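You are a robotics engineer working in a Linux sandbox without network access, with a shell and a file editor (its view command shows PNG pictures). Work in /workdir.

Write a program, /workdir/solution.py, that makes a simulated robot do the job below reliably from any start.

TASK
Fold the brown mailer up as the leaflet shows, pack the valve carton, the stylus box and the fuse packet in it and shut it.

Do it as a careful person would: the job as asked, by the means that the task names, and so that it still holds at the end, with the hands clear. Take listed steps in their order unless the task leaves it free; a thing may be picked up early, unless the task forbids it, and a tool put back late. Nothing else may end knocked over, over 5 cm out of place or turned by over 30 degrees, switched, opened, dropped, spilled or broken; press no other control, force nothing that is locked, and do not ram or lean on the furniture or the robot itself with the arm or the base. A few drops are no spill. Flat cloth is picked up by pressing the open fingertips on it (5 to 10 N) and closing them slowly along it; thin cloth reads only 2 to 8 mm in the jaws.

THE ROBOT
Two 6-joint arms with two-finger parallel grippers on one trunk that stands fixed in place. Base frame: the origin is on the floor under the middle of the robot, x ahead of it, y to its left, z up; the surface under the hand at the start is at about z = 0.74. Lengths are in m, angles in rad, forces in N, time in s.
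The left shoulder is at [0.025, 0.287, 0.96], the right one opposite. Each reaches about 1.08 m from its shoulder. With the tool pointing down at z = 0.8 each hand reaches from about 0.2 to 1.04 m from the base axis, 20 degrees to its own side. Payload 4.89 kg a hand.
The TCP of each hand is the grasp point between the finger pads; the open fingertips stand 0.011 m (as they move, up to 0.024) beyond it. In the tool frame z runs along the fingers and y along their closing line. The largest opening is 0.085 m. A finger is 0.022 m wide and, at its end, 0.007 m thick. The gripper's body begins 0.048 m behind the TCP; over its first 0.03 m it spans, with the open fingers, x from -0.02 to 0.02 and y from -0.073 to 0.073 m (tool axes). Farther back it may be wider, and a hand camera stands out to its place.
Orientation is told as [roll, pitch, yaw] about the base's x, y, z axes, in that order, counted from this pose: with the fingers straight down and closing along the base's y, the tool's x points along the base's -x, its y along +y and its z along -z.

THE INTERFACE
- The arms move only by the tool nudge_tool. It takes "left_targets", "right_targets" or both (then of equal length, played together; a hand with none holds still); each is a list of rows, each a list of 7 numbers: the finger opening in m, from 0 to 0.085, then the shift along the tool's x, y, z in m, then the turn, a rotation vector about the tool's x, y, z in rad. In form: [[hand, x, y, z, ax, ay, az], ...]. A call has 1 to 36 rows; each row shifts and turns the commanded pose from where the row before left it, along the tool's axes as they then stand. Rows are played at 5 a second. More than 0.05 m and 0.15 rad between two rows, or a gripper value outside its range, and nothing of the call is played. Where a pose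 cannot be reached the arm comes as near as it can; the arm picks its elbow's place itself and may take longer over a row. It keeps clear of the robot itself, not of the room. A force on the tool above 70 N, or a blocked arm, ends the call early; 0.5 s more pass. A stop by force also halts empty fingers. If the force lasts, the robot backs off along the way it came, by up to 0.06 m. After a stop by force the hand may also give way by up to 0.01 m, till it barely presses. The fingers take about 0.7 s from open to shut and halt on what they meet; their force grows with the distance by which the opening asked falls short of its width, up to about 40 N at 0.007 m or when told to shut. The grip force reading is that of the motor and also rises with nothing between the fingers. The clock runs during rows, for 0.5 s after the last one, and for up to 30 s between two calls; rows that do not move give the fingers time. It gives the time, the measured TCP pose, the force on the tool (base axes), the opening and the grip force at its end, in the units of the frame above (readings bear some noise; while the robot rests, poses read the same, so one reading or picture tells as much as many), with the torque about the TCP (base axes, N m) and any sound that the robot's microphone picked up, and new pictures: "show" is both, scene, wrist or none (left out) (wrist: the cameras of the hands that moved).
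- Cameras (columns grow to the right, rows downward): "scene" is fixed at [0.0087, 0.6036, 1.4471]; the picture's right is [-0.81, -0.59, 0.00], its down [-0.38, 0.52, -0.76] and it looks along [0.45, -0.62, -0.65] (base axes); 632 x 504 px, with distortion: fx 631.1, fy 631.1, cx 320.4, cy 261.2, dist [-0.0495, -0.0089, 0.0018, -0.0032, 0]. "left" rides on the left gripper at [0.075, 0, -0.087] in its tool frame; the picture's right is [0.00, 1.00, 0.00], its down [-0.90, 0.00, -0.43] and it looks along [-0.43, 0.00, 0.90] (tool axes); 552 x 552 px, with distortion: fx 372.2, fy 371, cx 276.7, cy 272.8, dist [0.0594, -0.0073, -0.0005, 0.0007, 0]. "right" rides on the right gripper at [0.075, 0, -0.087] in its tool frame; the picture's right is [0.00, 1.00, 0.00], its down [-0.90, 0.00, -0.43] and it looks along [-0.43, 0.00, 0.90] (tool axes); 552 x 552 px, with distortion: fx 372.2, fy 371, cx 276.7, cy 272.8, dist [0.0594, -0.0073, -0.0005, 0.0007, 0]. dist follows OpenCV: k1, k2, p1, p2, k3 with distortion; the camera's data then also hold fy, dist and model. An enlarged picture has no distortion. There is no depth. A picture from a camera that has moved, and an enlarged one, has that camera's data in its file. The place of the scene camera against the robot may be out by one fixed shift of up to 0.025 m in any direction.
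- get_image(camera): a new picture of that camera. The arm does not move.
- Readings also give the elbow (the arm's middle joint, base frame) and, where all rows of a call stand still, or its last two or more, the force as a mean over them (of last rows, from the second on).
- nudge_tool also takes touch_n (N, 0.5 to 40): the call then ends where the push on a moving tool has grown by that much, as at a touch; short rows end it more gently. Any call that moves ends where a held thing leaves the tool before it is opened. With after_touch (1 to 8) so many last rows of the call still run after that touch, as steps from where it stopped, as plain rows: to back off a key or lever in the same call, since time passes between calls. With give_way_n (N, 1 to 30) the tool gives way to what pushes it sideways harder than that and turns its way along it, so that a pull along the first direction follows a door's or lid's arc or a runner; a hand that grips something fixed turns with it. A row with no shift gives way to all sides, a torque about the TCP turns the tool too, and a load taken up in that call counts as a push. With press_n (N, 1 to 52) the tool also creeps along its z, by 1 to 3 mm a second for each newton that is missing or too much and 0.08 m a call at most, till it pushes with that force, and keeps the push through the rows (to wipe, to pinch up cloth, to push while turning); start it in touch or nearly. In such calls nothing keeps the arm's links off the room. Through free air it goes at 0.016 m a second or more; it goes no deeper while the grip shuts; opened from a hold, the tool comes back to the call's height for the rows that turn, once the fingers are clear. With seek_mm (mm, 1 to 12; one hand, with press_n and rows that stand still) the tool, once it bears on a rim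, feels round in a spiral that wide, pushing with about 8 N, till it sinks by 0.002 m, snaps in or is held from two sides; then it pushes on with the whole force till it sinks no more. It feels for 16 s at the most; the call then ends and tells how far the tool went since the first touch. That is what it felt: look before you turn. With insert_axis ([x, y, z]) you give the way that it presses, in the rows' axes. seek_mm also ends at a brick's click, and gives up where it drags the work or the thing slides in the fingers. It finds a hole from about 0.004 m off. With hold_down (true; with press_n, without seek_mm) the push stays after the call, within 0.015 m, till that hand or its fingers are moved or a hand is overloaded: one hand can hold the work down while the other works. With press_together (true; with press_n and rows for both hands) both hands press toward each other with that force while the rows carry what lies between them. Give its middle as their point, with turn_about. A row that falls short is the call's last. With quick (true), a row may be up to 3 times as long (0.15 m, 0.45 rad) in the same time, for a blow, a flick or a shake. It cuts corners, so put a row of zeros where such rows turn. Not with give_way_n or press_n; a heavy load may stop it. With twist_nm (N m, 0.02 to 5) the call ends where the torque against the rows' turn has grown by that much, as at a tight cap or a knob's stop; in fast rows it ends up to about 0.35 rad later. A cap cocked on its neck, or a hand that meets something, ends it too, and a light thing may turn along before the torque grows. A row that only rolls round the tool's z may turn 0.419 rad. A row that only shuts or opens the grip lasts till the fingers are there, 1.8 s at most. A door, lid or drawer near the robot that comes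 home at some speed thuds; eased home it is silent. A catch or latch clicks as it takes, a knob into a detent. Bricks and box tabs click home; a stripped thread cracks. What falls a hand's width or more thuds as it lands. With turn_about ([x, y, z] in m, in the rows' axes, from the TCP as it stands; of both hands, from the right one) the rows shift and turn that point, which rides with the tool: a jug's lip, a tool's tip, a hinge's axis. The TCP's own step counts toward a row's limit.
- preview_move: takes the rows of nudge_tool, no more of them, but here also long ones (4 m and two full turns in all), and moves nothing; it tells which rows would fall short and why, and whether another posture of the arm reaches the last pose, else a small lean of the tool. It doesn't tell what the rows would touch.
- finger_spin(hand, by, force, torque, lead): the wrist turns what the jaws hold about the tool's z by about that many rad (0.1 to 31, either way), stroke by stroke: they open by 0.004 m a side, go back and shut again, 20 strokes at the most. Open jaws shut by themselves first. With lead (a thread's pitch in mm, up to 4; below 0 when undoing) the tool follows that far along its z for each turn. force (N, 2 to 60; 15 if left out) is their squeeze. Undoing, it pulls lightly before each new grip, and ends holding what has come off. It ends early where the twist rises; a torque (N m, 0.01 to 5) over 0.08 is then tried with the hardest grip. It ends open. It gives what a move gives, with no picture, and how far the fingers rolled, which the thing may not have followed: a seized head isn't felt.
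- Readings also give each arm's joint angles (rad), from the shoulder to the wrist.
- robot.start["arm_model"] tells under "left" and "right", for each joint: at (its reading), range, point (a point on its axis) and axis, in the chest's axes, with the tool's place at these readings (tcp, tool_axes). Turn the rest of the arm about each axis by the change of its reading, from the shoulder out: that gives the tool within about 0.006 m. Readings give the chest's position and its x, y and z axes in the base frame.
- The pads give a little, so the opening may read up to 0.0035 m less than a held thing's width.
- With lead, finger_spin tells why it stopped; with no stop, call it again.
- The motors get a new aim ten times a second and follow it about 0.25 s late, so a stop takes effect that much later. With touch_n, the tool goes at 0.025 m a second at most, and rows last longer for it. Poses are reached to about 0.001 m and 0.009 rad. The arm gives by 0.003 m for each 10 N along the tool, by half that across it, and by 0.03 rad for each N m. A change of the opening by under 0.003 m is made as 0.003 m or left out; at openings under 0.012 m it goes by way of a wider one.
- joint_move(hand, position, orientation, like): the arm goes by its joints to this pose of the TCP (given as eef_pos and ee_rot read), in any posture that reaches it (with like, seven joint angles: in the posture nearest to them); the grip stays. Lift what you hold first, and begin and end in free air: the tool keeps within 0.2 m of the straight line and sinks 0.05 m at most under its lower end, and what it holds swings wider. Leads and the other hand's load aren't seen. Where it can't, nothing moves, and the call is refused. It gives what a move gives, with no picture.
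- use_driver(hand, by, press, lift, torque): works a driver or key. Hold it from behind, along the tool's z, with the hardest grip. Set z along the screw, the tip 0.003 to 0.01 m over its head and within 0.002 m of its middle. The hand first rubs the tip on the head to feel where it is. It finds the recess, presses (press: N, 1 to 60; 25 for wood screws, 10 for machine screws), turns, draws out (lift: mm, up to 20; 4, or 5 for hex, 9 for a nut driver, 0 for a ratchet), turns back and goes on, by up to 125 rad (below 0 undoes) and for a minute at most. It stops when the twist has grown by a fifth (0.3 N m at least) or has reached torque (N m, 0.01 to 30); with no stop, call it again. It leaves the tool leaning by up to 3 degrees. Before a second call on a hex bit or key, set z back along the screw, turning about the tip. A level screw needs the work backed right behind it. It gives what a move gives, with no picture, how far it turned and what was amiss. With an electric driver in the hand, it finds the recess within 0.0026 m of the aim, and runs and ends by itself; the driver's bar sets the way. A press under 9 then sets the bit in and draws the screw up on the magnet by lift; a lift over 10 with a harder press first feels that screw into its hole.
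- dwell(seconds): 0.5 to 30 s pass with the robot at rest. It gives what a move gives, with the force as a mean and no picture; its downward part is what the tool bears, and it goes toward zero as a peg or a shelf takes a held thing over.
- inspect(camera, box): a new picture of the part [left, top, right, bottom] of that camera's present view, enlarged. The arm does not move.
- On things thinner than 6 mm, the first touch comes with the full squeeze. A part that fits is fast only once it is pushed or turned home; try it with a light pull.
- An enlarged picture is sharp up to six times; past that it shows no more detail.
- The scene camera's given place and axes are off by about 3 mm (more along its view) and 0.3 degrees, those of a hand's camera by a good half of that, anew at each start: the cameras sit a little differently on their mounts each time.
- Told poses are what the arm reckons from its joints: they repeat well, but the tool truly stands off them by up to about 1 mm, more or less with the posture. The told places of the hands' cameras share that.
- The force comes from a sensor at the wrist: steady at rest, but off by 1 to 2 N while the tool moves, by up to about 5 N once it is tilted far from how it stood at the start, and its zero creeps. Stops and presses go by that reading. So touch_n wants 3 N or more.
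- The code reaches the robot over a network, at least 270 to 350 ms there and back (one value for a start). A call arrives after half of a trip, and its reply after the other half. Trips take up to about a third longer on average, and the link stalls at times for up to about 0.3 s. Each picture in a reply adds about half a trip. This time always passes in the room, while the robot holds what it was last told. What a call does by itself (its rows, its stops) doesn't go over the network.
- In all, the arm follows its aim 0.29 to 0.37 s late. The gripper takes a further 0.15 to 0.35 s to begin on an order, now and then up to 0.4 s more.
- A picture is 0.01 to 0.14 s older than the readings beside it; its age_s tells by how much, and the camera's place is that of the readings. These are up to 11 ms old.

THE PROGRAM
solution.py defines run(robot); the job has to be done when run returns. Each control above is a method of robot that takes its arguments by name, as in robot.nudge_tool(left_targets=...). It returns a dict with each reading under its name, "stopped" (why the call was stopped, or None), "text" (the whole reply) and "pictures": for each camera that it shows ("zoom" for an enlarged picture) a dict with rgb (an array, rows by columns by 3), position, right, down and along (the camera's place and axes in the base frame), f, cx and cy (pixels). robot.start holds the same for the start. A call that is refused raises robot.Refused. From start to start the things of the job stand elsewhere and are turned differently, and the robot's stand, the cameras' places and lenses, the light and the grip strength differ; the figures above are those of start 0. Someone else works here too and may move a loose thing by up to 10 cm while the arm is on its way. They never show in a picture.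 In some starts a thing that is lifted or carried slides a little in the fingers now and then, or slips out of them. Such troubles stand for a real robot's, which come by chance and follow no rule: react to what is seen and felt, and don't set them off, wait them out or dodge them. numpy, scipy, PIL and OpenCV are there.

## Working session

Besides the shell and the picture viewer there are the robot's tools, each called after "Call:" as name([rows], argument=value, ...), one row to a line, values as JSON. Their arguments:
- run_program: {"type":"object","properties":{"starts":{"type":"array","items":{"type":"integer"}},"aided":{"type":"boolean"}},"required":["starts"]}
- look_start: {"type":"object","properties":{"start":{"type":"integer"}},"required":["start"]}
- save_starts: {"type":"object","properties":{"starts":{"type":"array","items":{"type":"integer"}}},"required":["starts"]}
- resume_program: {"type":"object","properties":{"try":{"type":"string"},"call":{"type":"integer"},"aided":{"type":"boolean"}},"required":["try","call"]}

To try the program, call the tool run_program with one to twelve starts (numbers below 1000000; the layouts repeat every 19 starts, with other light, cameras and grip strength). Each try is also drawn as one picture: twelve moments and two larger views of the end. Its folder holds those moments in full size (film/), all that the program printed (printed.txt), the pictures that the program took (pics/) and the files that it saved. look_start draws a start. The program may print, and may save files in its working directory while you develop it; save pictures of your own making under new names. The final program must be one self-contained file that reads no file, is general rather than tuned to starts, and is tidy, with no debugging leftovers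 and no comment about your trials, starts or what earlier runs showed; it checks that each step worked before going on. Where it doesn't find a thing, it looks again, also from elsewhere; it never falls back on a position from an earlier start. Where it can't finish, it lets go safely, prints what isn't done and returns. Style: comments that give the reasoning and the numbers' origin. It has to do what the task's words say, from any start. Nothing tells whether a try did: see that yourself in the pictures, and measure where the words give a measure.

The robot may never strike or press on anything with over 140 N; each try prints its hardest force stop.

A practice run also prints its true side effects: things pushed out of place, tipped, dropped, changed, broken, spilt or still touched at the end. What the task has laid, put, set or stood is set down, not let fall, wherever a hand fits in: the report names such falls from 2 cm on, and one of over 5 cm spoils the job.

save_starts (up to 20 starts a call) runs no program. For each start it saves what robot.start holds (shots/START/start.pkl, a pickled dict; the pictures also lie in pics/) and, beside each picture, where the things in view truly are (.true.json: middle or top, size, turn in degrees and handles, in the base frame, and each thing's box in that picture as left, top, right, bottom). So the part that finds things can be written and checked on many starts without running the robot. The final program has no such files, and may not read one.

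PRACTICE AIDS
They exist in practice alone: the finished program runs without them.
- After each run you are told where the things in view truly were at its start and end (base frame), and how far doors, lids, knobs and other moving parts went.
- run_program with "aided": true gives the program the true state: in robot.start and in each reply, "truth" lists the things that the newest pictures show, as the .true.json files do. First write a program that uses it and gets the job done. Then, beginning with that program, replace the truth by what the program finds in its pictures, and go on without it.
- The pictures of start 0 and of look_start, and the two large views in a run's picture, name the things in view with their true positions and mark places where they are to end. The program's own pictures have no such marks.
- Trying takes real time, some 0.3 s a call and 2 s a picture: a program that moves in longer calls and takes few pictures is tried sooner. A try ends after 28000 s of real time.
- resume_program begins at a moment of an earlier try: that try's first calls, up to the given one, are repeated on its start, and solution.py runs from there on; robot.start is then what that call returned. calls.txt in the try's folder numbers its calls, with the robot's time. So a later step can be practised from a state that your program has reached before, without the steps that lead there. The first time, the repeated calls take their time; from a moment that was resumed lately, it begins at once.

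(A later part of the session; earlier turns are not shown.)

Call:
run_program(starts=[3001,3002,3003,3004,3005,3006,3007,3008,3009,3010,3011,3012])

```text
start 3001: the program ran to its end; ended at 1269 s after 358 calls; force stops 0; side effects: none; picture: runs/072_start3001/film.png
truly, at the start (base frame, m): brown mailer middle [0.431, 0.066, 0.741], turned -114.0 degrees; valve carton middle [0.673, 0.254, 0.752], turned -73.0 degrees; brown mailer inside top [0.435, 0.065, 0.743], turned -114.0 degrees; stylus box middle [0.602, -0.309, 0.749], turned -167.0 degrees; fuse packet middle [0.697, -0.118, 0.748], turned -77.0 degrees; brown mailer left inner wall middle [0.506, 0.232, 0.741], turned to -0.0 degrees (shut 90.0, open 0.0); brown mailer left wall top middle [0.493, 0.203, 0.741], turned to -0.0 degrees (shut 90.0, open 0.0); brown mailer left back ear middle [0.547, 0.132, 0.741], turned to 0.0 degrees (shut 90.0, open 0.0); brown mailer left outer wall middle [0.48, 0.173, 0.741], turned to -0.0 degrees (shut 90.0, open 0.0); brown mailer left lid wing middle [0.617, 0.09, 0.741], turned to 0.0 degrees (shut 90.0, open 0.0); brown mailer left front ear middle [0.403, 0.197, 0.741], turned to -0.0 degrees (shut 90.0, open 0.0); brown mailer back wall middle [0.505, 0.033, 0.741], turned to -0.0 degrees (shut 90.0, open 0.0); brown mailer lid middle [0.577, 0.001, 0.741], turned to -0.0 degrees (shut 90.0, open 0.0); brown mailer front wall middle [0.358, 0.099, 0.741], turned to 0.0 degrees (shut 90.0, open 0.0); brown mailer tuck flap middle [0.645, -0.03, 0.741], turned to -0.0 degrees (shut 90.0, open 0.0); brown mailer right lid wing middle [0.537, -0.089, 0.741], turned to 0.0 degrees (shut 90.0, open 0.0)
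truly, at the end (base frame, m): brown mailer middle [0.495, 0.0, 0.741], turned -89.0 degrees; brown mailer left wall top middle [0.493, 0.086, 0.799], turned to 91.5 degrees (shut 90.0, open 0.0); brown mailer right wall top middle [0.497, -0.085, 0.799], turned to 93.9 degrees (shut 90.0, open 0.0); brown mailer left outer wall middle [0.493, 0.089, 0.771], turned to 89.5 degrees (shut 90.0, open 0.0); brown mailer left lid wing middle [0.494, 0.077, 0.776], turned to 92.0 degrees (shut 90.0, open 0.0); brown mailer right outer wall middle [0.497, -0.088, 0.771], turned to 89.5 degrees (shut 90.0, open 0.0); brown mailer right lid wing middle [0.497, -0.076, 0.776], turned to 92.3 degrees (shut 90.0, open 0.0); brown mailer right inner wall middle [0.496, -0.081, 0.771], turned to 85.4 degrees (shut 90.0, open 0.0); brown mailer lid middle [0.495, 0.0, 0.797], turned to 91.4 degrees (shut 90.0, open 0.0); brown mailer front wall middle [0.443, -0.001, 0.77], turned to 89.2 degrees (shut 90.0, open 0.0); brown mailer back wall middle [0.546, 0.001, 0.771], turned to 91.2 degrees (shut 90.0, open 0.0)
truly, parts that move: brown mailer left inner wall turns from 90 (shut) to 0 (open) degrees: -0 at the start, -0 to 109.3 on the way, 87.8 at the end; brown mailer left wall top turns from 90 (shut) to 0 (open) degrees: -0 at the start, -1 to 98.2 on the way, 91.5 at the end; brown mailer left back ear turns from 90 (shut) to 0 (open) degrees: 0 at the start, -35 to 163.6 on the way, 89.5 at the end; brown mailer left outer wall turns from 90 (shut) to 0 (open) degrees: -0 at the start, -0.3 to 90.5 on the way, 89.5 at the end; brown mailer left lid wing turns from 90 (shut) to 0 (open) degrees: 0 at the start, -1.5 to 172 on the way, 92 at the end; brown mailer left front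 ear turns from 90 (shut) to 0 (open) degrees: -0 at the start, -20.1 to 161.6 on the way, 89.4 at the end; brown mailer back wall turns from 90 (shut) to 0 (open) degrees: -0 at the start, -0.1 to 149.8 on the way, 91.2 at the end; brown mailer lid turns from 90 (shut) to 0 (open) degrees: -0 at the start, -9.2 to 91.4 on the way, 91.4 at the end
The mailer is folded, packed and shut.

start 3002: the program ran to its end; ended at 1254 s after 356 calls; force stops 0; side effects: none; picture: runs/072_start3002/film.png
truly, at the start (base frame, m): brown mailer middle [0.408, -0.083, 0.741], turned -67.0 degrees; valve carton middle [0.557, 0.308, 0.752], turned 30.0 degrees; brown mailer inside top [0.412, -0.082, 0.743], turned -67.0 degrees; stylus box middle [0.651, -0.359, 0.749], turned 80.0 degrees; fuse packet middle [0.344, -0.342, 0.748], turned -169.0 degrees; brown mailer tuck flap middle [0.625, 0.007, 0.741], turned to -0.0 degrees (shut 90.0, open 0.0); brown mailer left lid wing middle [0.518, 0.069, 0.741], turned to 0.0 degrees (shut 90.0, open 0.0); brown mailer lid middle [0.555, -0.022, 0.741], turned to -0.0 degrees (shut 90.0, open 0.0); brown mailer right lid wing middle [0.593, -0.112, 0.741], turned to 0.0 degrees (shut 90.0, open 0.0); brown mailer back wall middle [0.482, -0.052, 0.741], turned to -0.0 degrees (shut 90.0, open 0.0); brown mailer left back ear middle [0.44, 0.046, 0.741], turned to 0.0 degrees (shut 90.0, open 0.0); mailer leaflet middle [0.842, -0.139, 0.873], turned -75.0 degrees; brown mailer right back ear middle [0.522, -0.152, 0.741], turned to 0.0 degrees (shut 90.0, open 0.0); brown mailer left outer wall middle [0.363, 0.025, 0.741], turned to -0.0 degrees (shut 90.0, open 0.0); brown mailer left wall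 top middle [0.35, 0.055, 0.741], turned to -0.0 degrees (shut 90.0, open 0.0); brown mailer right inner wall middle [0.478, -0.251, 0.741], turned to -0.0 degrees (shut 90.0, open 0.0)
truly, at the end (base frame, m): brown mailer left wall top middle [0.469, 0.084, 0.799], turned to 92.0 degrees (shut 90.0, open 0.0); brown mailer right wall top middle [0.478, -0.086, 0.799], turned to 92.6 degrees (shut 90.0, open 0.0); brown mailer left outer wall middle [0.469, 0.087, 0.771], turned to 89.5 degrees (shut 90.0, open 0.0); brown mailer left front ear middle [0.44, 0.082, 0.769], turned to 89.4 degrees (shut 90.0, open 0.0); brown mailer left lid wing middle [0.471, 0.075, 0.776], turned to 91.2 degrees (shut 90.0, open 0.0); brown mailer right outer wall middle [0.478, -0.089, 0.771], turned to 89.5 degrees (shut 90.0, open 0.0); brown mailer right lid wing middle [0.479, -0.077, 0.776], turned to 91.6 degrees (shut 90.0, open 0.0); brown mailer right inner wall middle [0.478, -0.082, 0.771], turned to 86.6 degrees (shut 90.0, open 0.0); brown mailer lid middle [0.474, -0.001, 0.797], turned to 91.4 degrees (shut 90.0, open 0.0); brown mailer front wall middle [0.422, -0.004, 0.77], turned to 89.2 degrees (shut 90.0, open 0.0); brown mailer tuck flap middle [0.425, -0.004, 0.77], turned to 88.2 degrees (shut 90.0, open 0.0); brown mailer back wall middle [0.525, 0.002, 0.771], turned to 91.2 degrees (shut 90.0, open 0.0)
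truly, parts that move: brown mailer tuck flap turns from 90 (shut) to 0 (open) degrees: -0 at the start, -4.2 to 111.5 on the way, 88.2 at the end; brown mailer left lid wing turns from 90 (shut) to 0 (open) degrees: 0 at the start, -1.5 to 172 on the way, 91.2 at the end; brown mailer lid turns from 90 (shut) to 0 (open) degrees: -0 at the start, -9.5 to 91.4 on the way, 91.4 at the end; brown mailer right lid wing turns from 90 (shut) to 0 (open) degrees: 0 at the start, 0 to 172 on the way, 91.6 at the end; brown mailer back wall turns from 90 (shut) to 0 (open) degrees: -0 at the start, -0 to 148.2 on the way, 91.2 at the end; brown mailer left back ear turns from 90 (shut) to 0 (open) degrees: 0 at the start, -27.9 to 161.6 on the way, 89.5 at the end; brown mailer right back ear turns from 90 (shut) to 0 (open) degrees: 0 at the start, -27.9 to 161.8 on the way, 89.5 at the end; brown mailer left outer wall turns from 90 (shut) to 0 (open) degrees: -0 at the start, -0.6 to 90.5 on the way, 89.5 at the end
The mailer is folded, packed and shut.

start 3003: the program ran to its end; ended at 1301 s after 374 calls; force stops 0; side effects: none; picture: runs/072_start3003/film.png
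truly, at the start (base frame, m): brown mailer middle [0.532, -0.033, 0.741], turned 54.0 degrees; valve carton middle [0.517, 0.278, 0.752], turned -11.0 degrees; brown mailer inside top [0.528, -0.031, 0.743], turned 54.0 degrees; stylus box middle [0.543, -0.278, 0.749], turned -18.0 degrees; fuse packet middle [0.673, -0.171, 0.748], turned 22.0 degrees; brown mailer left front ear middle [0.533, -0.166, 0.741], turned to -0.0 degrees (shut 90.0, open 0.0); brown mailer left wall top middle [0.444, -0.154, 0.741], turned to -0.0 degrees (shut 90.0, open 0.0); brown mailer left inner wall middle [0.425, -0.18, 0.741], turned to -0.0 degrees (shut 90.0, open 0.0); brown mailer left outer wall middle [0.463, -0.128, 0.741], turned to -0.0 degrees (shut 90.0, open 0.0); brown mailer right inner wall middle [0.638, 0.114, 0.741], turned to -0.0 degrees (shut 90.0, open 0.0); brown mailer right wall top middle [0.62, 0.088, 0.741], turned to -0.0 degrees (shut 90.0, open 0.0); brown mailer front wall middle [0.596, -0.08, 0.741], turned to 0.0 degrees (shut 90.0, open 0.0); brown mailer left back ear middle [0.404, -0.074, 0.741], turned to 0.0 degrees (shut 90.0, open 0.0); brown mailer right outer wall middle [0.601, 0.062, 0.741], turned to -0.0 degrees (shut 90.0, open 0.0); brown mailer right back ear middle [0.531, 0.1, 0.741], turned to 0.0 degrees (shut 90.0, open 0.0); mailer leaflet middle [0.865, -0.007, 0.873], turned -101.0 degrees
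truly, at the end (base frame, m): brown mailer middle [0.478, -0.002, 0.741], turned -87.0 degrees; brown mailer left wall top middle [0.473, 0.083, 0.799], turned to 91.9 degrees (shut 90.0, open 0.0); brown mailer right wall top middle [0.483, -0.087, 0.799], turned to 93.8 degrees (shut 90.0, open 0.0); brown mailer left outer wall middle [0.473, 0.086, 0.771], turned to 89.5 degrees (shut 90.0, open 0.0); brown mailer left lid wing middle [0.475, 0.074, 0.776], turned to 91.8 degrees (shut 90.0, open 0.0); brown mailer left inner wall middle [0.473, 0.079, 0.771], turned to 87.4 degrees (shut 90.0, open 0.0); brown mailer right outer wall middle [0.483, -0.09, 0.771], turned to 89.5 degrees (shut 90.0, open 0.0); brown mailer right lid wing middle [0.483, -0.078, 0.776], turned to 91.3 degrees (shut 90.0, open 0.0); brown mailer right inner wall middle [0.482, -0.083, 0.771], turned to 85.5 degrees (shut 90.0, open 0.0); brown mailer lid middle [0.478, -0.002, 0.797], turned to 91.4 degrees (shut 90.0, open 0.0); brown mailer front wall middle [0.426, -0.005, 0.77], turned to 89.2 degrees (shut 90.0, open 0.0); brown mailer back wall middle [0.529, 0.001, 0.771], turned to 91.2 degrees (shut 90.0, open 0.0)
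truly, parts that move: brown mailer left front ear turns from 90 (shut) to 0 (open) degrees: -0 at the start, -20.6 to 161.3 on the way, 89.4 at the end; brown mailer left wall top turns from 90 (shut) to 0 (open) degrees: -0 at the start, -1.1 to 98.2 on the way, 91.9 at the end; brown mailer left inner wall turns from 90 (shut) to 0 (open) degrees: -0 at the start, -0 to 101.2 on the way, 87.4 at the end; brown mailer left outer wall turns from 90 (shut) to 0 (open) degrees: -0 at the start, -0.1 to 90.5 on the way, 89.5 at the end; brown mailer right inner wall turns from 90 (shut) to 0 (open) degrees: -0 at the start, -0 to 104.4 on the way, 85.5 at the end; brown mailer right wall top turns from 90 (shut) to 0 (open) degrees: -0 at the start, -0 to 98.4 on the way, 93.8 at the end; brown mailer front wall turns from 90 (shut) to 0 (open) degrees: 0 at the start, -0.4 to 145.4 on the way, 89.2 at the end; brown mailer left back ear turns from 90 (shut) to 0 (open) degrees: 0 at the start, -34.8 to 160.8 on the way, 89.5 at the end
The mailer is folded, packed and shut.

start 3004: the program ran to its end; ended at 1252 s after 359 calls; force stops 0; side effects: none; picture: runs/072_start3004/film.png
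truly, at the start (base frame, m): brown mailer middle [0.479, -0.013, 0.741], turned -82.0 degrees; valve carton middle [0.555, 0.313, 0.752], turned 87.0 degrees; brown mailer inside top [0.483, -0.012, 0.743], turned -82.0 degrees; stylus box middle [0.491, -0.282, 0.749], turned 95.0 degrees; fuse packet middle [0.405, -0.304, 0.748], turned -68.0 degrees; brown mailer left lid wing middle [0.623, 0.108, 0.741], turned to 0.0 degrees (shut 90.0, open 0.0); brown mailer left back ear middle [0.542, 0.105, 0.741], turned to 0.0 degrees (shut 90.0, open 0.0); brown mailer right inner wall middle [0.506, -0.192, 0.741], turned to -0.0 degrees (shut 90.0, open 0.0); brown mailer lid middle [0.637, 0.011, 0.741], turned to -0.0 degrees (shut 90.0, open 0.0); brown mailer back wall middle [0.559, -0.001, 0.741], turned to -0.0 degrees (shut 90.0, open 0.0); brown mailer left outer wall middle [0.462, 0.103, 0.741], turned to -0.0 degrees (shut 90.0, open 0.0); brown mailer left wall top middle [0.457, 0.135, 0.741], turned to -0.0 degrees (shut 90.0, open 0.0); brown mailer right wall top middle [0.501, -0.161, 0.741], turned to -0.0 degrees (shut 90.0, open 0.0); brown mailer left inner wall middle [0.453, 0.166, 0.741], turned to -0.0 degrees (shut 90.0, open 0.0); brown mailer tuck flap middle [0.711, 0.022, 0.741], turned to -0.0 degrees (shut 90.0, open 0.0); mailer leaflet middle [0.87, 0.112, 0.873], turned -100.0 degrees
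truly, at the end (base frame, m): brown mailer middle [0.471, -0.002, 0.741], turned -86.0 degrees; brown mailer left wall top middle [0.465, 0.083, 0.799], turned to 91.5 degrees (shut 90.0, open 0.0); brown mailer right wall top middle [0.477, -0.087, 0.799], turned to 92.3 degrees (shut 90.0, open 0.0); brown mailer left outer wall middle [0.465, 0.086, 0.771], turned to 89.5 degrees (shut 90.0, open 0.0); brown mailer left lid wing middle [0.467, 0.074, 0.776], turned to 91.7 degrees (shut 90.0, open 0.0); brown mailer right outer wall middle [0.477, -0.09, 0.771], turned to 89.5 degrees (shut 90.0, open 0.0); brown mailer right lid wing middle [0.477, -0.078, 0.776], turned to 91.3 degrees (shut 90.0, open 0.0); brown mailer right inner wall middle [0.476, -0.083, 0.771], turned to 87.0 degrees (shut 90.0, open 0.0); brown mailer lid middle [0.471, -0.002, 0.797], turned to 91.4 degrees (shut 90.0, open 0.0); brown mailer front wall middle [0.419, -0.006, 0.77], turned to 89.2 degrees (shut 90.0, open 0.0); brown mailer tuck flap middle [0.422, -0.005, 0.769], turned to 88.2 degrees (shut 90.0, open 0.0); brown mailer back wall middle [0.522, 0.002, 0.771], turned to 91.2 degrees (shut 90.0, open 0.0)
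truly, parts that move: brown mailer left lid wing turns from 90 (shut) to 0 (open) degrees: 0 at the start, -1.4 to 172 on the way, 91.7 at the end; brown mailer left back ear turns from 90 (shut) to 0 (open) degrees: 0 at the start, -37.3 to 161.1 on the way, 89.5 at the end; brown mailer right inner wall turns from 90 (shut) to 0 (open) degrees: -0 at the start, -0 to 109.2 on the way, 87 at the end; brown mailer lid turns from 90 (shut) to 0 (open) degrees: -0 at the start, -9.8 to 91.4 on the way, 91.4 at the end; brown mailer back wall turns from 90 (shut) to 0 (open) degrees: -0 at the start, -0 to 150.3 on the way, 91.2 at the end; brown mailer left outer wall turns from 90 (shut) to 0 (open) degrees: -0 at the start, -0.1 to 90.5 on the way, 89.5 at the end; brown mailer left wall top turns from 90 (shut) to 0 (open) degrees: -0 at the start, -1.2 to 98.2 on the way, 91.5 at the end; brown mailer right wall top turns from 90 (shut) to 0 (open) degrees: -0 at the start, -0 to 98.3 on the way, 92.3 at the end
The mailer is folded, packed and shut.

start 3005: the program ran to its end; ended at 1215 s after 345 calls; force stops 0; side effects: none; picture: runs/072_start3005/film.png
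truly, at the start (base frame, m): brown mailer middle [0.466, 0.004, 0.741], turned -76.0 degrees; valve carton middle [0.548, 0.249, 0.752], turned -52.0 degrees; brown mailer inside top [0.47, 0.005, 0.743], turned -76.0 degrees; stylus box middle [0.686, -0.328, 0.749], turned 125.0 degrees; fuse packet middle [0.509, -0.31, 0.748], turned -66.0 degrees; brown mailer right inner wall middle [0.509, -0.172, 0.741], turned to -0.0 degrees (shut 90.0, open 0.0); brown mailer left lid wing middle [0.598, 0.137, 0.741], turned to 0.0 degrees (shut 90.0, open 0.0); brown mailer right wall top middle [0.501, -0.142, 0.741], turned to -0.0 degrees (shut 90.0, open 0.0); brown mailer left back ear middle [0.518, 0.127, 0.741], turned to 0.0 degrees (shut 90.0, open 0.0); brown mailer right outer wall middle [0.494, -0.11, 0.741], turned to -0.0 degrees (shut 90.0, open 0.0); brown mailer right front ear middle [0.415, -0.119, 0.741], turned to -0.0 degrees (shut 90.0, open 0.0); brown mailer tuck flap middle [0.694, 0.059, 0.741], turned to -0.0 degrees (shut 90.0, open 0.0); brown mailer lid middle [0.621, 0.042, 0.741], turned to -0.0 degrees (shut 90.0, open 0.0); brown mailer right back ear middle [0.568, -0.082, 0.741], turned to 0.0 degrees (shut 90.0, open 0.0); brown mailer left inner wall middle [0.423, 0.18, 0.741], turned to -0.0 degrees (shut 90.0, open 0.0); brown mailer left wall top middle [0.431, 0.15, 0.741], turned to -0.0 degrees (shut 90.0, open 0.0)
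truly, at the end (base frame, m): brown mailer middle [0.464, 0.001, 0.741], turned -85.0 degrees; brown mailer left wall top middle [0.457, 0.086, 0.799], turned to 91.6 degrees (shut 90.0, open 0.0); brown mailer right wall top middle [0.471, -0.084, 0.799], turned to 94.2 degrees (shut 90.0, open 0.0); brown mailer left outer wall middle [0.456, 0.089, 0.771], turned to 89.5 degrees (shut 90.0, open 0.0); brown mailer left lid wing middle [0.458, 0.077, 0.776], turned to 91.8 degrees (shut 90.0, open 0.0); brown mailer right outer wall middle [0.472, -0.087, 0.771], turned to 89.5 degrees (shut 90.0, open 0.0); brown mailer right lid wing middle [0.472, -0.075, 0.776], turned to 92.3 degrees (shut 90.0, open 0.0); brown mailer right inner wall middle [0.471, -0.08, 0.771], turned to 85.1 degrees (shut 90.0, open 0.0); brown mailer lid middle [0.464, 0.001, 0.797], turned to 91.4 degrees (shut 90.0, open 0.0); brown mailer back wall middle [0.515, 0.005, 0.771], turned to 91.2 degrees (shut 90.0, open 0.0); brown mailer front wall middle [0.412, -0.004, 0.77], turned to 89.2 degrees (shut 90.0, open 0.0)
truly, parts that move: brown mailer right inner wall turns from 90 (shut) to 0 (open) degrees: -0 at the start, -0 to 110.3 on the way, 85.1 at the end; brown mailer left lid wing turns from 90 (shut) to 0 (open) degrees: 0 at the start, -1.5 to 172 on the way, 91.8 at the end; brown mailer right wall top turns from 90 (shut) to 0 (open) degrees: -0 at the start, -0 to 98.3 on the way, 94.2 at the end; brown mailer left back ear turns from 90 (shut) to 0 (open) degrees: 0 at the start, -27.2 to 162.5 on the way, 89.5 at the end; brown mailer right outer wall turns from 90 (shut) to 0 (open) degrees: -0 at the start, -0 to 90.5 on the way, 89.5 at the end; brown mailer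 right front ear turns from 90 (shut) to 0 (open) degrees: -0 at the start, -25.3 to 153.3 on the way, 89.4 at the end; brown mailer tuck flap turns from 90 (shut) to 0 (open) degrees: -0 at the start, -2.5 to 111 on the way, 88.2 at the end; brown mailer lid turns from 90 (shut) to 0 (open) degrees: -0 at the start, -10.2 to 91.4 on the way, 91.4 at the end
The mailer is folded, packed and shut.

start 3006: the program ran to its end; ended at 1266 s after 357 calls; force stops 1, the hardest at 70 N; side effects: none; picture: runs/072_start3006/film.png
truly, at the start (base frame, m): brown mailer middle [0.371, -0.028, 0.741], turned -90.0 degrees; valve carton middle [0.309, 0.236, 0.752], turned -150.0 degrees; brown mailer inside top [0.375, -0.028, 0.743], turned -90.0 degrees; stylus box middle [0.472, -0.216, 0.749], turned -80.0 degrees; fuse packet middle [0.468, -0.345, 0.748], turned -43.0 degrees; brown mailer left lid wing middle [0.531, 0.069, 0.741], turned to 0.0 degrees (shut 90.0, open 0.0); brown mailer left back ear middle [0.451, 0.079, 0.741], turned to 0.0 degrees (shut 90.0, open 0.0); brown mailer tuck flap middle [0.605, -0.03, 0.741], turned to -0.0 degrees (shut 90.0, open 0.0); brown mailer lid middle [0.53, -0.03, 0.741], turned to -0.0 degrees (shut 90.0, open 0.0); brown mailer back wall middle [0.451, -0.029, 0.741], turned to -0.0 degrees (shut 90.0, open 0.0); brown mailer left wall top middle [0.372, 0.122, 0.741], turned to -0.0 degrees (shut 90.0, open 0.0); brown mailer left inner wall middle [0.372, 0.153, 0.741], turned to -0.0 degrees (shut 90.0, open 0.0); brown mailer left outer wall middle [0.372, 0.089, 0.741], turned to -0.0 degrees (shut 90.0, open 0.0); mailer leaflet middle [0.73, -0.149, 0.873], turned -93.0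 degrees; brown mailer right lid wing middle [0.529, -0.128, 0.741], turned to 0.0 degrees (shut 90.0, open 0.0); brown mailer left front ear middle [0.292, 0.08, 0.741], turned to -0.0 degrees (shut 90.0, open 0.0)
truly, at the end (base frame, m): brown mailer middle [0.473, 0.003, 0.741], turned -88.0 degrees; brown mailer left wall top middle [0.471, 0.088, 0.799], turned to 93.2 degrees (shut 90.0, open 0.0); brown mailer right wall top middle [0.475, -0.082, 0.799], turned to 92.7 degrees (shut 90.0, open 0.0); brown mailer left outer wall middle [0.471, 0.092, 0.771], turned to 89.5 degrees (shut 90.0, open 0.0); brown mailer left lid wing middle [0.472, 0.079, 0.776], turned to 91.6 degrees (shut 90.0, open 0.0); brown mailer right outer wall middle [0.476, -0.085, 0.771], turned to 89.5 degrees (shut 90.0, open 0.0); brown mailer right lid wing middle [0.476, -0.073, 0.776], turned to 91.4 degrees (shut 90.0, open 0.0); brown mailer right inner wall middle [0.475, -0.078, 0.771], turned to 86.6 degrees (shut 90.0, open 0.0); brown mailer lid middle [0.474, 0.003, 0.797], turned to 91.4 degrees (shut 90.0, open 0.0); mailer leaflet middle [0.73, -0.149, 0.873], turned -93.0 degrees; brown mailer front wall middle [0.421, 0.002, 0.77], turned to 89.2 degrees (shut 90.0, open 0.0); brown mailer back wall middle [0.524, 0.004, 0.771], turned to 91.2 degrees (shut 90.0, open 0.0)
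truly, parts that move: brown mailer left lid wing turns from 90 (shut) to 0 (open) degrees: 0 at the start, -1.5 to 172 on the way, 91.6 at the end; brown mailer left back ear turns from 90 (shut) to 0 (open) degrees: 0 at the start, -41.6 to 160.7 on the way, 89.5 at the end; brown mailer tuck flap turns from 90 (shut) to 0 (open) degrees: -0 at the start, -1.7 to 113.1 on the way, 88.1 at the end; brown mailer lid turns from 90 (shut) to 0 (open) degrees: -0 at the start, -9 to 91.4 on the way, 91.4 at the end; brown mailer back wall turns from 90 (shut) to 0 (open) degrees: -0 at the start, -0 to 151.4 on the way, 91.2 at the end; brown mailer left wall top turns from 90 (shut) to 0 (open) degrees: -0 at the start, -1.1 to 98.1 on the way, 93.2 at the end; brown mailer left inner wall turns from 90 (shut) to 0 (open) degrees: -0 at the start, -0 to 100.2 on the way, 86.1 at the end; brown mailer left outer wall turns from 90 (shut) to 0 (open) degrees: -0 at the start, -0.2 to 90.5 on the way, 89.5 at the end
The mailer is folded, packed and shut.

start 3007: the program ran to its end; ended at 1266 s after 364 calls; force stops 0; side effects: none; picture: runs/072_start3007/film.png
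truly, at the start (base frame, m): brown mailer middle [0.346, -0.015, 0.741], turned -84.0 degrees; valve carton middle [0.424, 0.218, 0.752], turned 57.0 degrees; brown mailer inside top [0.35, -0.015, 0.743], turned -84.0 degrees; stylus box middle [0.361, -0.328, 0.749], turned 78.0 degrees; fuse packet middle [0.45, -0.29, 0.748], turned -85.0 degrees; mailer leaflet middle [0.755, -0.018, 0.873], turned -80.0 degrees; brown mailer tuck flap middle [0.58, 0.009, 0.741], turned to -0.0 degrees (shut 90.0, open 0.0); brown mailer left lid wing middle [0.495, 0.099, 0.741], turned to 0.0 degrees (shut 90.0, open 0.0); brown mailer lid middle [0.505, 0.001, 0.741], turned to -0.0 degrees (shut 90.0, open 0.0); brown mailer left back ear middle [0.413, 0.1, 0.741], turned to 0.0 degrees (shut 90.0, open 0.0); brown mailer back wall middle [0.426, -0.007, 0.741], turned to -0.0 degrees (shut 90.0, open 0.0); brown mailer right lid wing middle [0.515, -0.096, 0.741], turned to 0.0 degrees (shut 90.0, open 0.0); brown mailer right inner wall middle [0.365, -0.196, 0.741], turned to -0.0 degrees (shut 90.0, open 0.0); brown mailer left outer wall middle [0.334, 0.101, 0.741], turned to -0.0 degrees (shut 90.0, open 0.0); brown mailer left wall top middle [0.33, 0.134, 0.741], turned to -0.0 degrees (shut 90.0, open 0.0); brown mailer left inner wall middle [0.327, 0.165, 0.741], turned to -0.0 degrees (shut 90.0, open 0.0)
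truly, at the end (base frame, m): brown mailer middle [0.476, 0.003, 0.741], turned -87.0 degrees; brown mailer left wall top middle [0.472, 0.088, 0.799], turned to 92.3 degrees (shut 90.0, open 0.0); brown mailer right wall top middle [0.48, -0.082, 0.799], turned to 93.8 degrees (shut 90.0, open 0.0); brown mailer left outer wall middle [0.472, 0.092, 0.771], turned to 89.5 degrees (shut 90.0, open 0.0); brown mailer left lid wing middle [0.474, 0.079, 0.776], turned to 91.6 degrees (shut 90.0, open 0.0); brown mailer left inner wall middle [0.472, 0.084, 0.771], turned to 87.0 degrees (shut 90.0, open 0.0); brown mailer right outer wall middle [0.48, -0.085, 0.771], turned to 89.5 degrees (shut 90.0, open 0.0); brown mailer right lid wing middle [0.481, -0.073, 0.776], turned to 91.4 degrees (shut 90.0, open 0.0); brown mailer right inner wall middle [0.48, -0.078, 0.771], turned to 85.5 degrees (shut 90.0, open 0.0); brown mailer lid middle [0.476, 0.003, 0.797], turned to 91.4 degrees (shut 90.0, open 0.0); brown mailer front wall middle [0.424, 0.001, 0.77], turned to 89.2 degrees (shut 90.0, open 0.0); brown mailer tuck flap middle [0.427, 0.001, 0.769], turned to 88.2 degrees (shut 90.0, open 0.0); brown mailer back wall middle [0.527, 0.005, 0.771], turned to 91.2 degrees (shut 90.0, open 0.0)
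truly, parts that move: brown mailer tuck flap turns from 90 (shut) to 0 (open) degrees: -0 at the start, -4.6 to 112.4 on the way, 88.2 at the end; brown mailer left lid wing turns from 90 (shut) to 0 (open) degrees: 0 at the start, -1.5 to 172 on the way, 91.6 at the end; brown mailer lid turns from 90 (shut) to 0 (open) degrees: -0 at the start, -9 to 91.4 on the way, 91.4 at the end; brown mailer left back ear turns from 90 (shut) to 0 (open) degrees: 0 at the start, -29 to 165.2 on the way, 89.5 at the end; brown mailer back wall turns from 90 (shut) to 0 (open) degrees: -0 at the start, -0 to 148.5 on the way, 91.2 at the end; brown mailer right lid wing turns from 90 (shut) to 0 (open) degrees: 0 at the start, 0 to 172 on the way, 91.4 at the end; brown mailer right inner wall turns from 90 (shut) to 0 (open) degrees: -0 at the start, -0 to 109 on the way, 85.5 at the end; brown mailer left outer wall turns from 90 (shut) to 0 (open) degrees: -0 at the start, -0.1 to 90.5 on the way, 89.5 at the end
The mailer is folded, packed and shut.

start 3008: the program ran to its end; ended at 1237 s after 354 calls; force stops 1, the hardest at 70 N; side effects: none; picture: runs/072_start3008/film.png
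truly, at the start (base frame, m): brown mailer middle [0.418, -0.046, 0.741], turned -60.0 degrees; valve carton middle [0.46, 0.251, 0.752], turned 29.0 degrees; brown mailer inside top [0.421, -0.044, 0.743], turned -60.0 degrees; stylus box middle [0.654, -0.255, 0.749], turned -68.0 degrees; fuse packet middle [0.574, -0.282, 0.748], turned -100.0 degrees; brown mailer left lid wing middle [0.507, 0.119, 0.741], turned to 0.0 degrees (shut 90.0, open 0.0); brown mailer lid middle [0.556, 0.034, 0.741], turned to -0.0 degrees (shut 90.0, open 0.0); brown mailer tuck flap middle [0.621, 0.072, 0.741], turned to -0.0 degrees (shut 90.0, open 0.0); brown mailer right inner wall middle [0.509, -0.203, 0.741], turned to -0.0 degrees (shut 90.0, open 0.0); brown mailer back wall middle [0.488, -0.006, 0.741], turned to -0.0 degrees (shut 90.0, open 0.0); mailer leaflet middle [0.791, 0.069, 0.873], turned -82.0 degrees; brown mailer left back ear middle [0.432, 0.086, 0.741], turned to 0.0 degrees (shut 90.0, open 0.0); brown mailer right wall top middle [0.493, -0.176, 0.741], turned to -0.0 degrees (shut 90.0, open 0.0); brown mailer right lid wing middle [0.605, -0.051, 0.741], turned to 0.0 degrees (shut 90.0, open 0.0); brown mailer right outer wall middle [0.477, -0.148, 0.741], turned to -0.0 degrees (shut 90.0, open 0.0); brown mailer right back ear middle [0.54, -0.099, 0.741], turned to 0.0 degrees (shut 90.0, open 0.0)
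truly, at the end (base frame, m): brown mailer middle [0.472, 0.0, 0.741], turned -87.0 degrees; brown mailer left wall top middle [0.467, 0.085, 0.799], turned to 91.7 degrees (shut 90.0, open 0.0); brown mailer right wall top middle [0.477, -0.085, 0.799], turned to 94.3 degrees (shut 90.0, open 0.0); brown mailer left outer wall middle [0.467, 0.088, 0.771], turned to 89.5 degrees (shut 90.0, open 0.0); brown mailer left lid wing middle [0.468, 0.076, 0.776], turned to 91.6 degrees (shut 90.0, open 0.0); brown mailer right outer wall middle [0.477, -0.088, 0.771], turned to 89.5 degrees (shut 90.0, open 0.0); brown mailer right lid wing middle [0.477, -0.076, 0.776], turned to 91.5 degrees (shut 90.0, open 0.0); brown mailer right inner wall middle [0.476, -0.081, 0.771], turned to 85.0 degrees (shut 90.0, open 0.0); brown mailer lid middle [0.472, 0.0, 0.797], turned to 91.4 degrees (shut 90.0, open 0.0); brown mailer front wall middle [0.42, -0.003, 0.77], turned to 89.3 degrees (shut 90.0, open 0.0); brown mailer back wall middle [0.522, 0.003, 0.771], turned to 91.1 degrees (shut 90.0, open 0.0)
truly, parts that move: brown mailer left lid wing turns from 90 (shut) to 0 (open) degrees: 0 at the start, -1.4 to 172 on the way, 91.6 at the end; brown mailer lid turns from 90 (shut) to 0 (open) degrees: -0 at the start, -9.4 to 91.4 on the way, 91.4 at the end; brown mailer tuck flap turns from 90 (shut) to 0 (open) degrees: -0 at the start, -2.6 to 112.3 on the way, 88.1 at the end; brown mailer right inner wall turns from 90 (shut) to 0 (open) degrees: -0 at the start, -0 to 107.5 on the way, 85 at the end; brown mailer back wall turns from 90 (shut) to 0 (open) degrees: -0 at the start, -0 to 150.8 on the way, 91.1 at the end; brown mailer left back ear turns from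 90 (shut) to 0 (open) degrees: 0 at the start, -39.3 to 164.7 on the way, 89.5 at the end; brown mailer right wall top turns from 90 (shut) to 0 (open) degrees: -0 at the start, -0 to 98.3 on the way, 94.3 at the end; brown mailer right lid wing turns from 90 (shut) to 0 (open) degrees: 0 at the start, 0 to 172 on the way, 91.5 at the end
The mailer is folded, packed and shut.

start 3009: the program ran to its end; ended at 1256 s after 356 calls; force stops 0; side effects: none; picture: runs/072_start3009/film.png
truly, at the start (base frame, m): brown mailer middle [0.356, 0.047, 0.741], turned -122.0 degrees; valve carton middle [0.324, 0.292, 0.752], turned -158.0 degrees; brown mailer inside top [0.359, 0.045, 0.743], turned -122.0 degrees; stylus box middle [0.499, -0.29, 0.749], turned 136.0 degrees; fuse packet middle [0.588, -0.209, 0.748], turned 90.0 degrees; brown mailer left inner wall middle [0.452, 0.201, 0.741], turned to -0.0 degrees (shut 90.0, open 0.0); brown mailer left wall top middle [0.435, 0.175, 0.741], turned to -0.0 degrees (shut 90.0, open 0.0); brown mailer left back ear middle [0.48, 0.097, 0.741], turned to 0.0 degrees (shut 90.0, open 0.0); brown mailer left lid wing middle [0.543, 0.046, 0.741], turned to 0.0 degrees (shut 90.0, open 0.0); brown mailer left outer wall middle [0.418, 0.147, 0.741], turned to -0.0 degrees (shut 90.0, open 0.0); mailer leaflet middle [0.79, -0.019, 0.873], turned -79.0 degrees; brown mailer left front ear middle [0.346, 0.18, 0.741], turned to -0.0 degrees (shut 90.0, open 0.0); brown mailer tuck flap middle [0.555, -0.077, 0.741], turned to -0.0 degrees (shut 90.0, open 0.0); brown mailer right lid wing middle [0.44, -0.12, 0.741], turned to 0.0 degrees (shut 90.0, open 0.0); brown mailer lid middle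 [0.491, -0.037, 0.741], turned to -0.0 degrees (shut 90.0, open 0.0); brown mailer back wall middle [0.424, 0.005, 0.741], turned to -0.0 degrees (shut 90.0, open 0.0)
truly, at the end (base frame, m): brown mailer left wall top middle [0.472, 0.087, 0.799], turned to 93.7 degrees (shut 90.0, open 0.0); brown mailer right wall top middle [0.475, -0.083, 0.799], turned to 94.1 degrees (shut 90.0, open 0.0); brown mailer left outer wall middle [0.472, 0.091, 0.771], turned to 89.5 degrees (shut 90.0, open 0.0); brown mailer left lid wing middle [0.473, 0.078, 0.776], turned to 92.0 degrees (shut 90.0, open 0.0); brown mailer left inner wall middle [0.472, 0.083, 0.771], turned to 85.6 degrees (shut 90.0, open 0.0); brown mailer right outer wall middle [0.476, -0.087, 0.771], turned to 89.5 degrees (shut 90.0, open 0.0); brown mailer right lid wing middle [0.476, -0.074, 0.776], turned to 91.5 degrees (shut 90.0, open 0.0); brown mailer right inner wall middle [0.475, -0.079, 0.771], turned to 85.2 degrees (shut 90.0, open 0.0); brown mailer lid middle [0.474, 0.002, 0.797], turned to 91.4 degrees (shut 90.0, open 0.0); brown mailer front wall middle [0.422, 0.001, 0.77], turned to 89.3 degrees (shut 90.0, open 0.0); brown mailer tuck flap middle [0.425, 0.001, 0.77], turned to 88.1 degrees (shut 90.0, open 0.0); brown mailer back wall middle [0.525, 0.003, 0.771], turned to 91.2 degrees (shut 90.0, open 0.0)
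truly, parts that move: brown mailer left inner wall turns from 90 (shut) to 0 (open) degrees: -0 at the start, -0 to 100.5 on the way, 85.6 at the end; brown mailer left wall top turns from 90 (shut) to 0 (open) degrees: -0 at the start, -1.1 to 98.2 on the way, 93.7 at the end; brown mailer left back ear turns from 90 (shut) to 0 (open) degrees: 0 at the start, -35.6 to 162.8 on the way, 89.5 at the end; brown mailer left lid wing turns from 90 (shut) to 0 (open) degrees: 0 at the start, -1.4 to 172 on the way, 92 at the end; brown mailer left outer wall turns from 90 (shut) to 0 (open) degrees: -0 at the start, -0.1 to 90.5 on the way, 89.5 at the end; brown mailer left front ear turns from 90 (shut) to 0 (open) degrees: -0 at the start, -23.3 to 162 on the way, 89.4 at the end; brown mailer tuck flap turns from 90 (shut) to 0 (open) degrees: -0 at the start, -2 to 112.3 on the way, 88.1 at the end; brown mailer right lid wing turns from 90 (shut) to 0 (open) degrees: 0 at the start, 0 to 172 on the way, 91.5 at the end
The mailer is folded, packed and shut.

start 3010: the program ran to its end; ended at 1275 s after 362 calls; force stops 1, the hardest at 70 N; side effects: none; picture: runs/072_start3010/film.png
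truly, at the start (base frame, m): brown mailer middle [0.41, -0.042, 0.741], turned -118.0 degrees; valve carton middle [0.431, 0.241, 0.752], turned 107.0 degrees; brown mailer inside top [0.413, -0.044, 0.743], turned -118.0 degrees; stylus box middle [0.494, -0.285, 0.749], turned 174.0 degrees; fuse packet middle [0.348, -0.292, 0.748], turned -100.0 degrees; brown mailer left inner wall middle [0.496, 0.117, 0.741], turned to -0.0 degrees (shut 90.0, open 0.0); brown mailer left wall top middle [0.481, 0.09, 0.741], turned to -0.0 degrees (shut 90.0, open 0.0); brown mailer left back ear middle [0.53, 0.015, 0.741], turned to 0.0 degrees (shut 90.0, open 0.0); brown mailer left outer wall middle [0.466, 0.061, 0.741], turned to -0.0 degrees (shut 90.0, open 0.0); brown mailer left lid wing middle [0.597, -0.032, 0.741], turned to 0.0 degrees (shut 90.0, open 0.0); brown mailer left front ear middle [0.391, 0.09, 0.741], turned to -0.0 degrees (shut 90.0, open 0.0); brown mailer right lid wing middle [0.504, -0.204, 0.741], turned to 0.0 degrees (shut 90.0, open 0.0); mailer leaflet middle [0.783, -0.123, 0.873], turned -76.0 degrees; brown mailer back wall middle [0.481, -0.081, 0.741], turned to -0.0 degrees (shut 90.0, open 0.0); brown mailer tuck flap middle [0.617, -0.153, 0.741], turned to -0.0 degrees (shut 90.0, open 0.0); brown mailer lid middle [0.55, -0.118, 0.741], turned to -0.0 degrees (shut 90.0, open 0.0)
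truly, at the end (base frame, m): brown mailer left wall top middle [0.47, 0.088, 0.799], turned to 91.9 degrees (shut 90.0, open 0.0); brown mailer right wall top middle [0.476, -0.083, 0.799], turned to 94.0 degrees (shut 90.0, open 0.0); brown mailer left outer wall middle [0.47, 0.091, 0.771], turned to 89.5 degrees (shut 90.0, open 0.0); brown mailer left lid wing middle [0.472, 0.079, 0.776], turned to 91.9 degrees (shut 90.0, open 0.0); brown mailer left inner wall middle [0.47, 0.084, 0.771], turned to 87.4 degrees (shut 90.0, open 0.0); brown mailer right outer wall middle [0.476, -0.086, 0.771], turned to 89.5 degrees (shut 90.0, open 0.0); brown mailer right lid wing middle [0.477, -0.074, 0.776], turned to 91.5 degrees (shut 90.0, open 0.0); brown mailer right inner wall middle [0.476, -0.079, 0.771], turned to 85.3 degrees (shut 90.0, open 0.0); brown mailer lid middle [0.474, 0.002, 0.797], turned to 91.4 degrees (shut 90.0, open 0.0); brown mailer front wall middle [0.421, 0.0, 0.77], turned to 89.2 degrees (shut 90.0, open 0.0); brown mailer tuck flap middle [0.424, 0.001, 0.769], turned to 88.2 degrees (shut 90.0, open 0.0); brown mailer back wall middle [0.524, 0.004, 0.771], turned to 91.2 degrees (shut 90.0, open 0.0); mailer leaflet middle [0.783, -0.123, 0.873], turned -76.0 degrees
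truly, parts that move: brown mailer left inner wall turns from 90 (shut) to 0 (open) degrees: -0 at the start, -0 to 109.3 on the way, 87.4 at the end; brown mailer left wall top turns from 90 (shut) to 0 (open) degrees: -0 at the start, -1.2 to 98.4 on the way, 91.9 at the end; brown mailer left back ear turns from 90 (shut) to 0 (open) degrees: 0 at the start, -32.9 to 160.5 on the way, 89.5 at the end; brown mailer left outer wall turns from 90 (shut) to 0 (open) degrees: -0 at the start, -0.1 to 90.5 on the way, 89.5 at the end; brown mailer left lid wing turns from 90 (shut) to 0 (open) degrees: 0 at the start, -1.4 to 172 on the way, 91.9 at the end; brown mailer left front ear turns from 90 (shut) to 0 (open) degrees: -0 at the start, -22.4 to 164.5 on the way, 89.4 at the end; brown mailer right lid wing turns from 90 (shut) to 0 (open) degrees: 0 at the start, 0 to 172 on the way, 91.5 at the end; brown mailer back wall turns from 90 (shut) to 0 (open) degrees: -0 at the start, -0 to 149.3 on the way, 91.2 at the end
The mailer is folded, packed and shut.

start 3011: the program ran to its end; ended at 1246 s after 359 calls; force stops 0; side effects: none; picture: runs/072_start3011/film.png
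truly, at the start (base frame, m): brown mailer middle [0.605, 0.038, 0.741], turned -126.0 degrees; valve carton middle [0.763, 0.254, 0.752], turned -176.0 degrees; brown mailer inside top [0.608, 0.036, 0.743], turned -126.0 degrees; stylus box middle [0.845, -0.244, 0.749], turned -2.0 degrees; fuse packet middle [0.651, -0.273, 0.748], turned -12.0 degrees; brown mailer left front ear middle [0.603, 0.172, 0.741], turned to -0.0 degrees (shut 90.0, open 0.0); brown mailer front wall middle [0.539, 0.085, 0.741], turned to 0.0 degrees (shut 90.0, open 0.0); brown mailer left wall top middle [0.692, 0.16, 0.741], turned to -0.0 degrees (shut 90.0, open 0.0); brown mailer left outer wall middle [0.673, 0.134, 0.741], turned to -0.0 degrees (shut 90.0, open 0.0); brown mailer left inner wall middle [0.71, 0.186, 0.741], turned to -0.0 degrees (shut 90.0, open 0.0); brown mailer right lid wing middle [0.677, -0.134, 0.741], turned to 0.0 degrees (shut 90.0, open 0.0); brown mailer right back ear middle [0.606, -0.095, 0.741], turned to 0.0 degrees (shut 90.0, open 0.0); brown mailer right inner wall middle [0.499, -0.109, 0.741], turned to -0.0 degrees (shut 90.0, open 0.0); brown mailer right wall top middle [0.517, -0.083, 0.741], turned to -0.0 degrees (shut 90.0, open 0.0); brown mailer left back ear middle [0.731, 0.08, 0.741], turned to 0.0 degrees (shut 90.0, open 0.0); brown mailer right front ear middle [0.478, -0.003, 0.741], turned to -0.0 degrees (shut 90.0, open 0.0)
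truly, at the end (base frame, m): brown mailer left wall top middle [0.616, 0.086, 0.799], turned to 93.1 degrees (shut 90.0, open 0.0); brown mailer right wall top middle [0.617, -0.084, 0.799], turned to 92.6 degrees (shut 90.0, open 0.0); brown mailer left outer wall middle [0.616, 0.09, 0.771], turned to 89.5 degrees (shut 90.0, open 0.0); brown mailer left lid wing middle [0.617, 0.078, 0.776], turned to 91.6 degrees (shut 90.0, open 0.0); brown mailer right outer wall middle [0.617, -0.087, 0.771], turned to 89.5 degrees (shut 90.0, open 0.0); brown mailer right lid wing middle [0.618, -0.075, 0.776], turned to 92.0 degrees (shut 90.0, open 0.0); brown mailer right inner wall middle [0.617, -0.08, 0.771], turned to 86.6 degrees (shut 90.0, open 0.0); brown mailer front wall middle [0.565, 0.001, 0.77], turned to 89.2 degrees (shut 90.0, open 0.0); brown mailer lid middle [0.617, 0.001, 0.797], turned to 91.4 degrees (shut 90.0, open 0.0); brown mailer tuck flap middle [0.568, 0.001, 0.769], turned to 88.2 degrees (shut 90.0, open 0.0)
truly, parts that move: brown mailer left front ear turns from 90 (shut) to 0 (open) degrees: -0 at the start, -24.7 to 161.1 on the way, 89.4 at the end; brown mailer front wall turns from 90 (shut) to 0 (open) degrees: 0 at the start, 0 to 146.9 on the way, 89.2 at the end; brown mailer left wall top turns from 90 (shut) to 0 (open) degrees: -0 at the start, -1.2 to 98.2 on the way, 93.1 at the end; brown mailer left outer wall turns from 90 (shut) to 0 (open) degrees: -0 at the start, -0.2 to 90.5 on the way, 89.5 at the end; brown mailer left inner wall turns from 90 (shut) to 0 (open) degrees: -0 at the start, -0 to 99.4 on the way, 86.2 at the end; brown mailer right lid wing turns from 90 (shut) to 0 (open) degrees: 0 at the start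, 0 to 172 on the way, 92 at the end; brown mailer right back ear turns from 90 (shut) to 0 (open) degrees: 0 at the start, -25.3 to 161.1 on the way, 89.5 at the end; brown mailer right inner wall turns from 90 (shut) to 0 (open) degrees: -0 at the start, -0 to 99.9 on the way, 86.6 at the end
The mailer is folded, packed and shut.

start 3012: the program ran to its end; ended at 1248 s after 351 calls; force stops 0; side effects: none; picture: runs/072_start3012/film.png
truly, at the start (base frame, m): brown mailer middle [0.489, 0.022, 0.741], turned -127.0 degrees; valve carton middle [0.562, 0.316, 0.752], turned -151.0 degrees; brown mailer inside top [0.492, 0.019, 0.743], turned -127.0 degrees; stylus box middle [0.721, -0.353, 0.749], turned 15.0 degrees; fuse packet middle [0.801, -0.218, 0.748], turned -170.0 degrees; brown mailer left inner wall middle [0.598, 0.166, 0.741], turned to -0.0 degrees (shut 90.0, open 0.0); brown mailer left wall top middle [0.579, 0.141, 0.741], turned to -0.0 degrees (shut 90.0, open 0.0); brown mailer left outer wall middle [0.559, 0.115, 0.741], turned to -0.0 degrees (shut 90.0, open 0.0); brown mailer right lid wing middle [0.557, -0.153, 0.741], turned to 0.0 degrees (shut 90.0, open 0.0); brown mailer left back ear middle [0.616, 0.06, 0.741], turned to 0.0 degrees (shut 90.0, open 0.0); brown mailer tuck flap middle [0.676, -0.12, 0.741], turned to -0.0 degrees (shut 90.0, open 0.0); brown mailer left front ear middle [0.49, 0.155, 0.741], turned to -0.0 degrees (shut 90.0, open 0.0); brown mailer left lid wing middle [0.675, 0.004, 0.741], turned to 0.0 degrees (shut 90.0, open 0.0); brown mailer lid middle [0.616, -0.074, 0.741], turned to -0.0 degrees (shut 90.0, open 0.0); brown mailer right back ear middle [0.487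, -0.112, 0.741], turned to 0.0 degrees (shut 90.0, open 0.0); brown mailer back wall middle [0.553, -0.027, 0.741], turned to -0.0 degrees (shut 90.0, open 0.0)
truly, at the end (base frame, m): brown mailer middle [0.517, -0.003, 0.741], turned -89.0 degrees; brown mailer left wall top middle [0.515, 0.083, 0.799], turned to 93.7 degrees (shut 90.0, open 0.0); brown mailer right wall top middle [0.519, -0.088, 0.799], turned to 92.3 degrees (shut 90.0, open 0.0); brown mailer left outer wall middle [0.515, 0.086, 0.771], turned to 89.5 degrees (shut 90.0, open 0.0); brown mailer left lid wing middle [0.516, 0.074, 0.776], turned to 91.8 degrees (shut 90.0, open 0.0); brown mailer left inner wall middle [0.515, 0.079, 0.771], turned to 85.6 degrees (shut 90.0, open 0.0); brown mailer right outer wall middle [0.519, -0.091, 0.771], turned to 89.5 degrees (shut 90.0, open 0.0); brown mailer right lid wing middle [0.52, -0.079, 0.776], turned to 91.5 degrees (shut 90.0, open 0.0); brown mailer right inner wall middle [0.519, -0.084, 0.771], turned to 87.0 degrees (shut 90.0, open 0.0); brown mailer lid middle [0.517, -0.003, 0.797], turned to 91.5 degrees (shut 90.0, open 0.0); brown mailer front wall middle [0.465, -0.004, 0.77], turned to 89.3 degrees (shut 90.0, open 0.0); brown mailer tuck flap middle [0.468, -0.004, 0.769], turned to 88.1 degrees (shut 90.0, open 0.0); brown mailer back wall middle [0.568, -0.001, 0.771], turned to 91.1 degrees (shut 90.0, open 0.0)
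truly, parts that move: brown mailer left inner wall turns from 90 (shut) to 0 (open) degrees: -0 at the start, -0 to 109.1 on the way, 85.6 at the end; brown mailer left wall top turns from 90 (shut) to 0 (open) degrees: -0 at the start, -1.1 to 98.5 on the way, 93.7 at the end; brown mailer left outer wall turns from 90 (shut) to 0 (open) degrees: -0 at the start, -0.1 to 90.5 on the way, 89.5 at the end; brown mailer right lid wing turns from 90 (shut) to 0 (open) degrees: 0 at the start, 0 to 172 on the way, 91.5 at the end; brown mailer left back ear turns from 90 (shut) to 0 (open) degrees: 0 at the start, -27.9 to 162 on the way, 89.5 at the end; brown mailer tuck flap turns from 90 (shut) to 0 (open) degrees: -0 at the start, -0.1 to 109.8 on the way, 88.1 at the end; brown mailer left front ear turns from 90 (shut) to 0 (open) degrees: -0 at the start, -23.5 to 162.6 on the way, 89.4 at the end; brown mailer left lid wing turns from 90 (shut) to 0 (open) degrees: 0 at the start, -1.5 to 172 on the way, 91.8 at the end
The mailer is folded, packed and shut.
```

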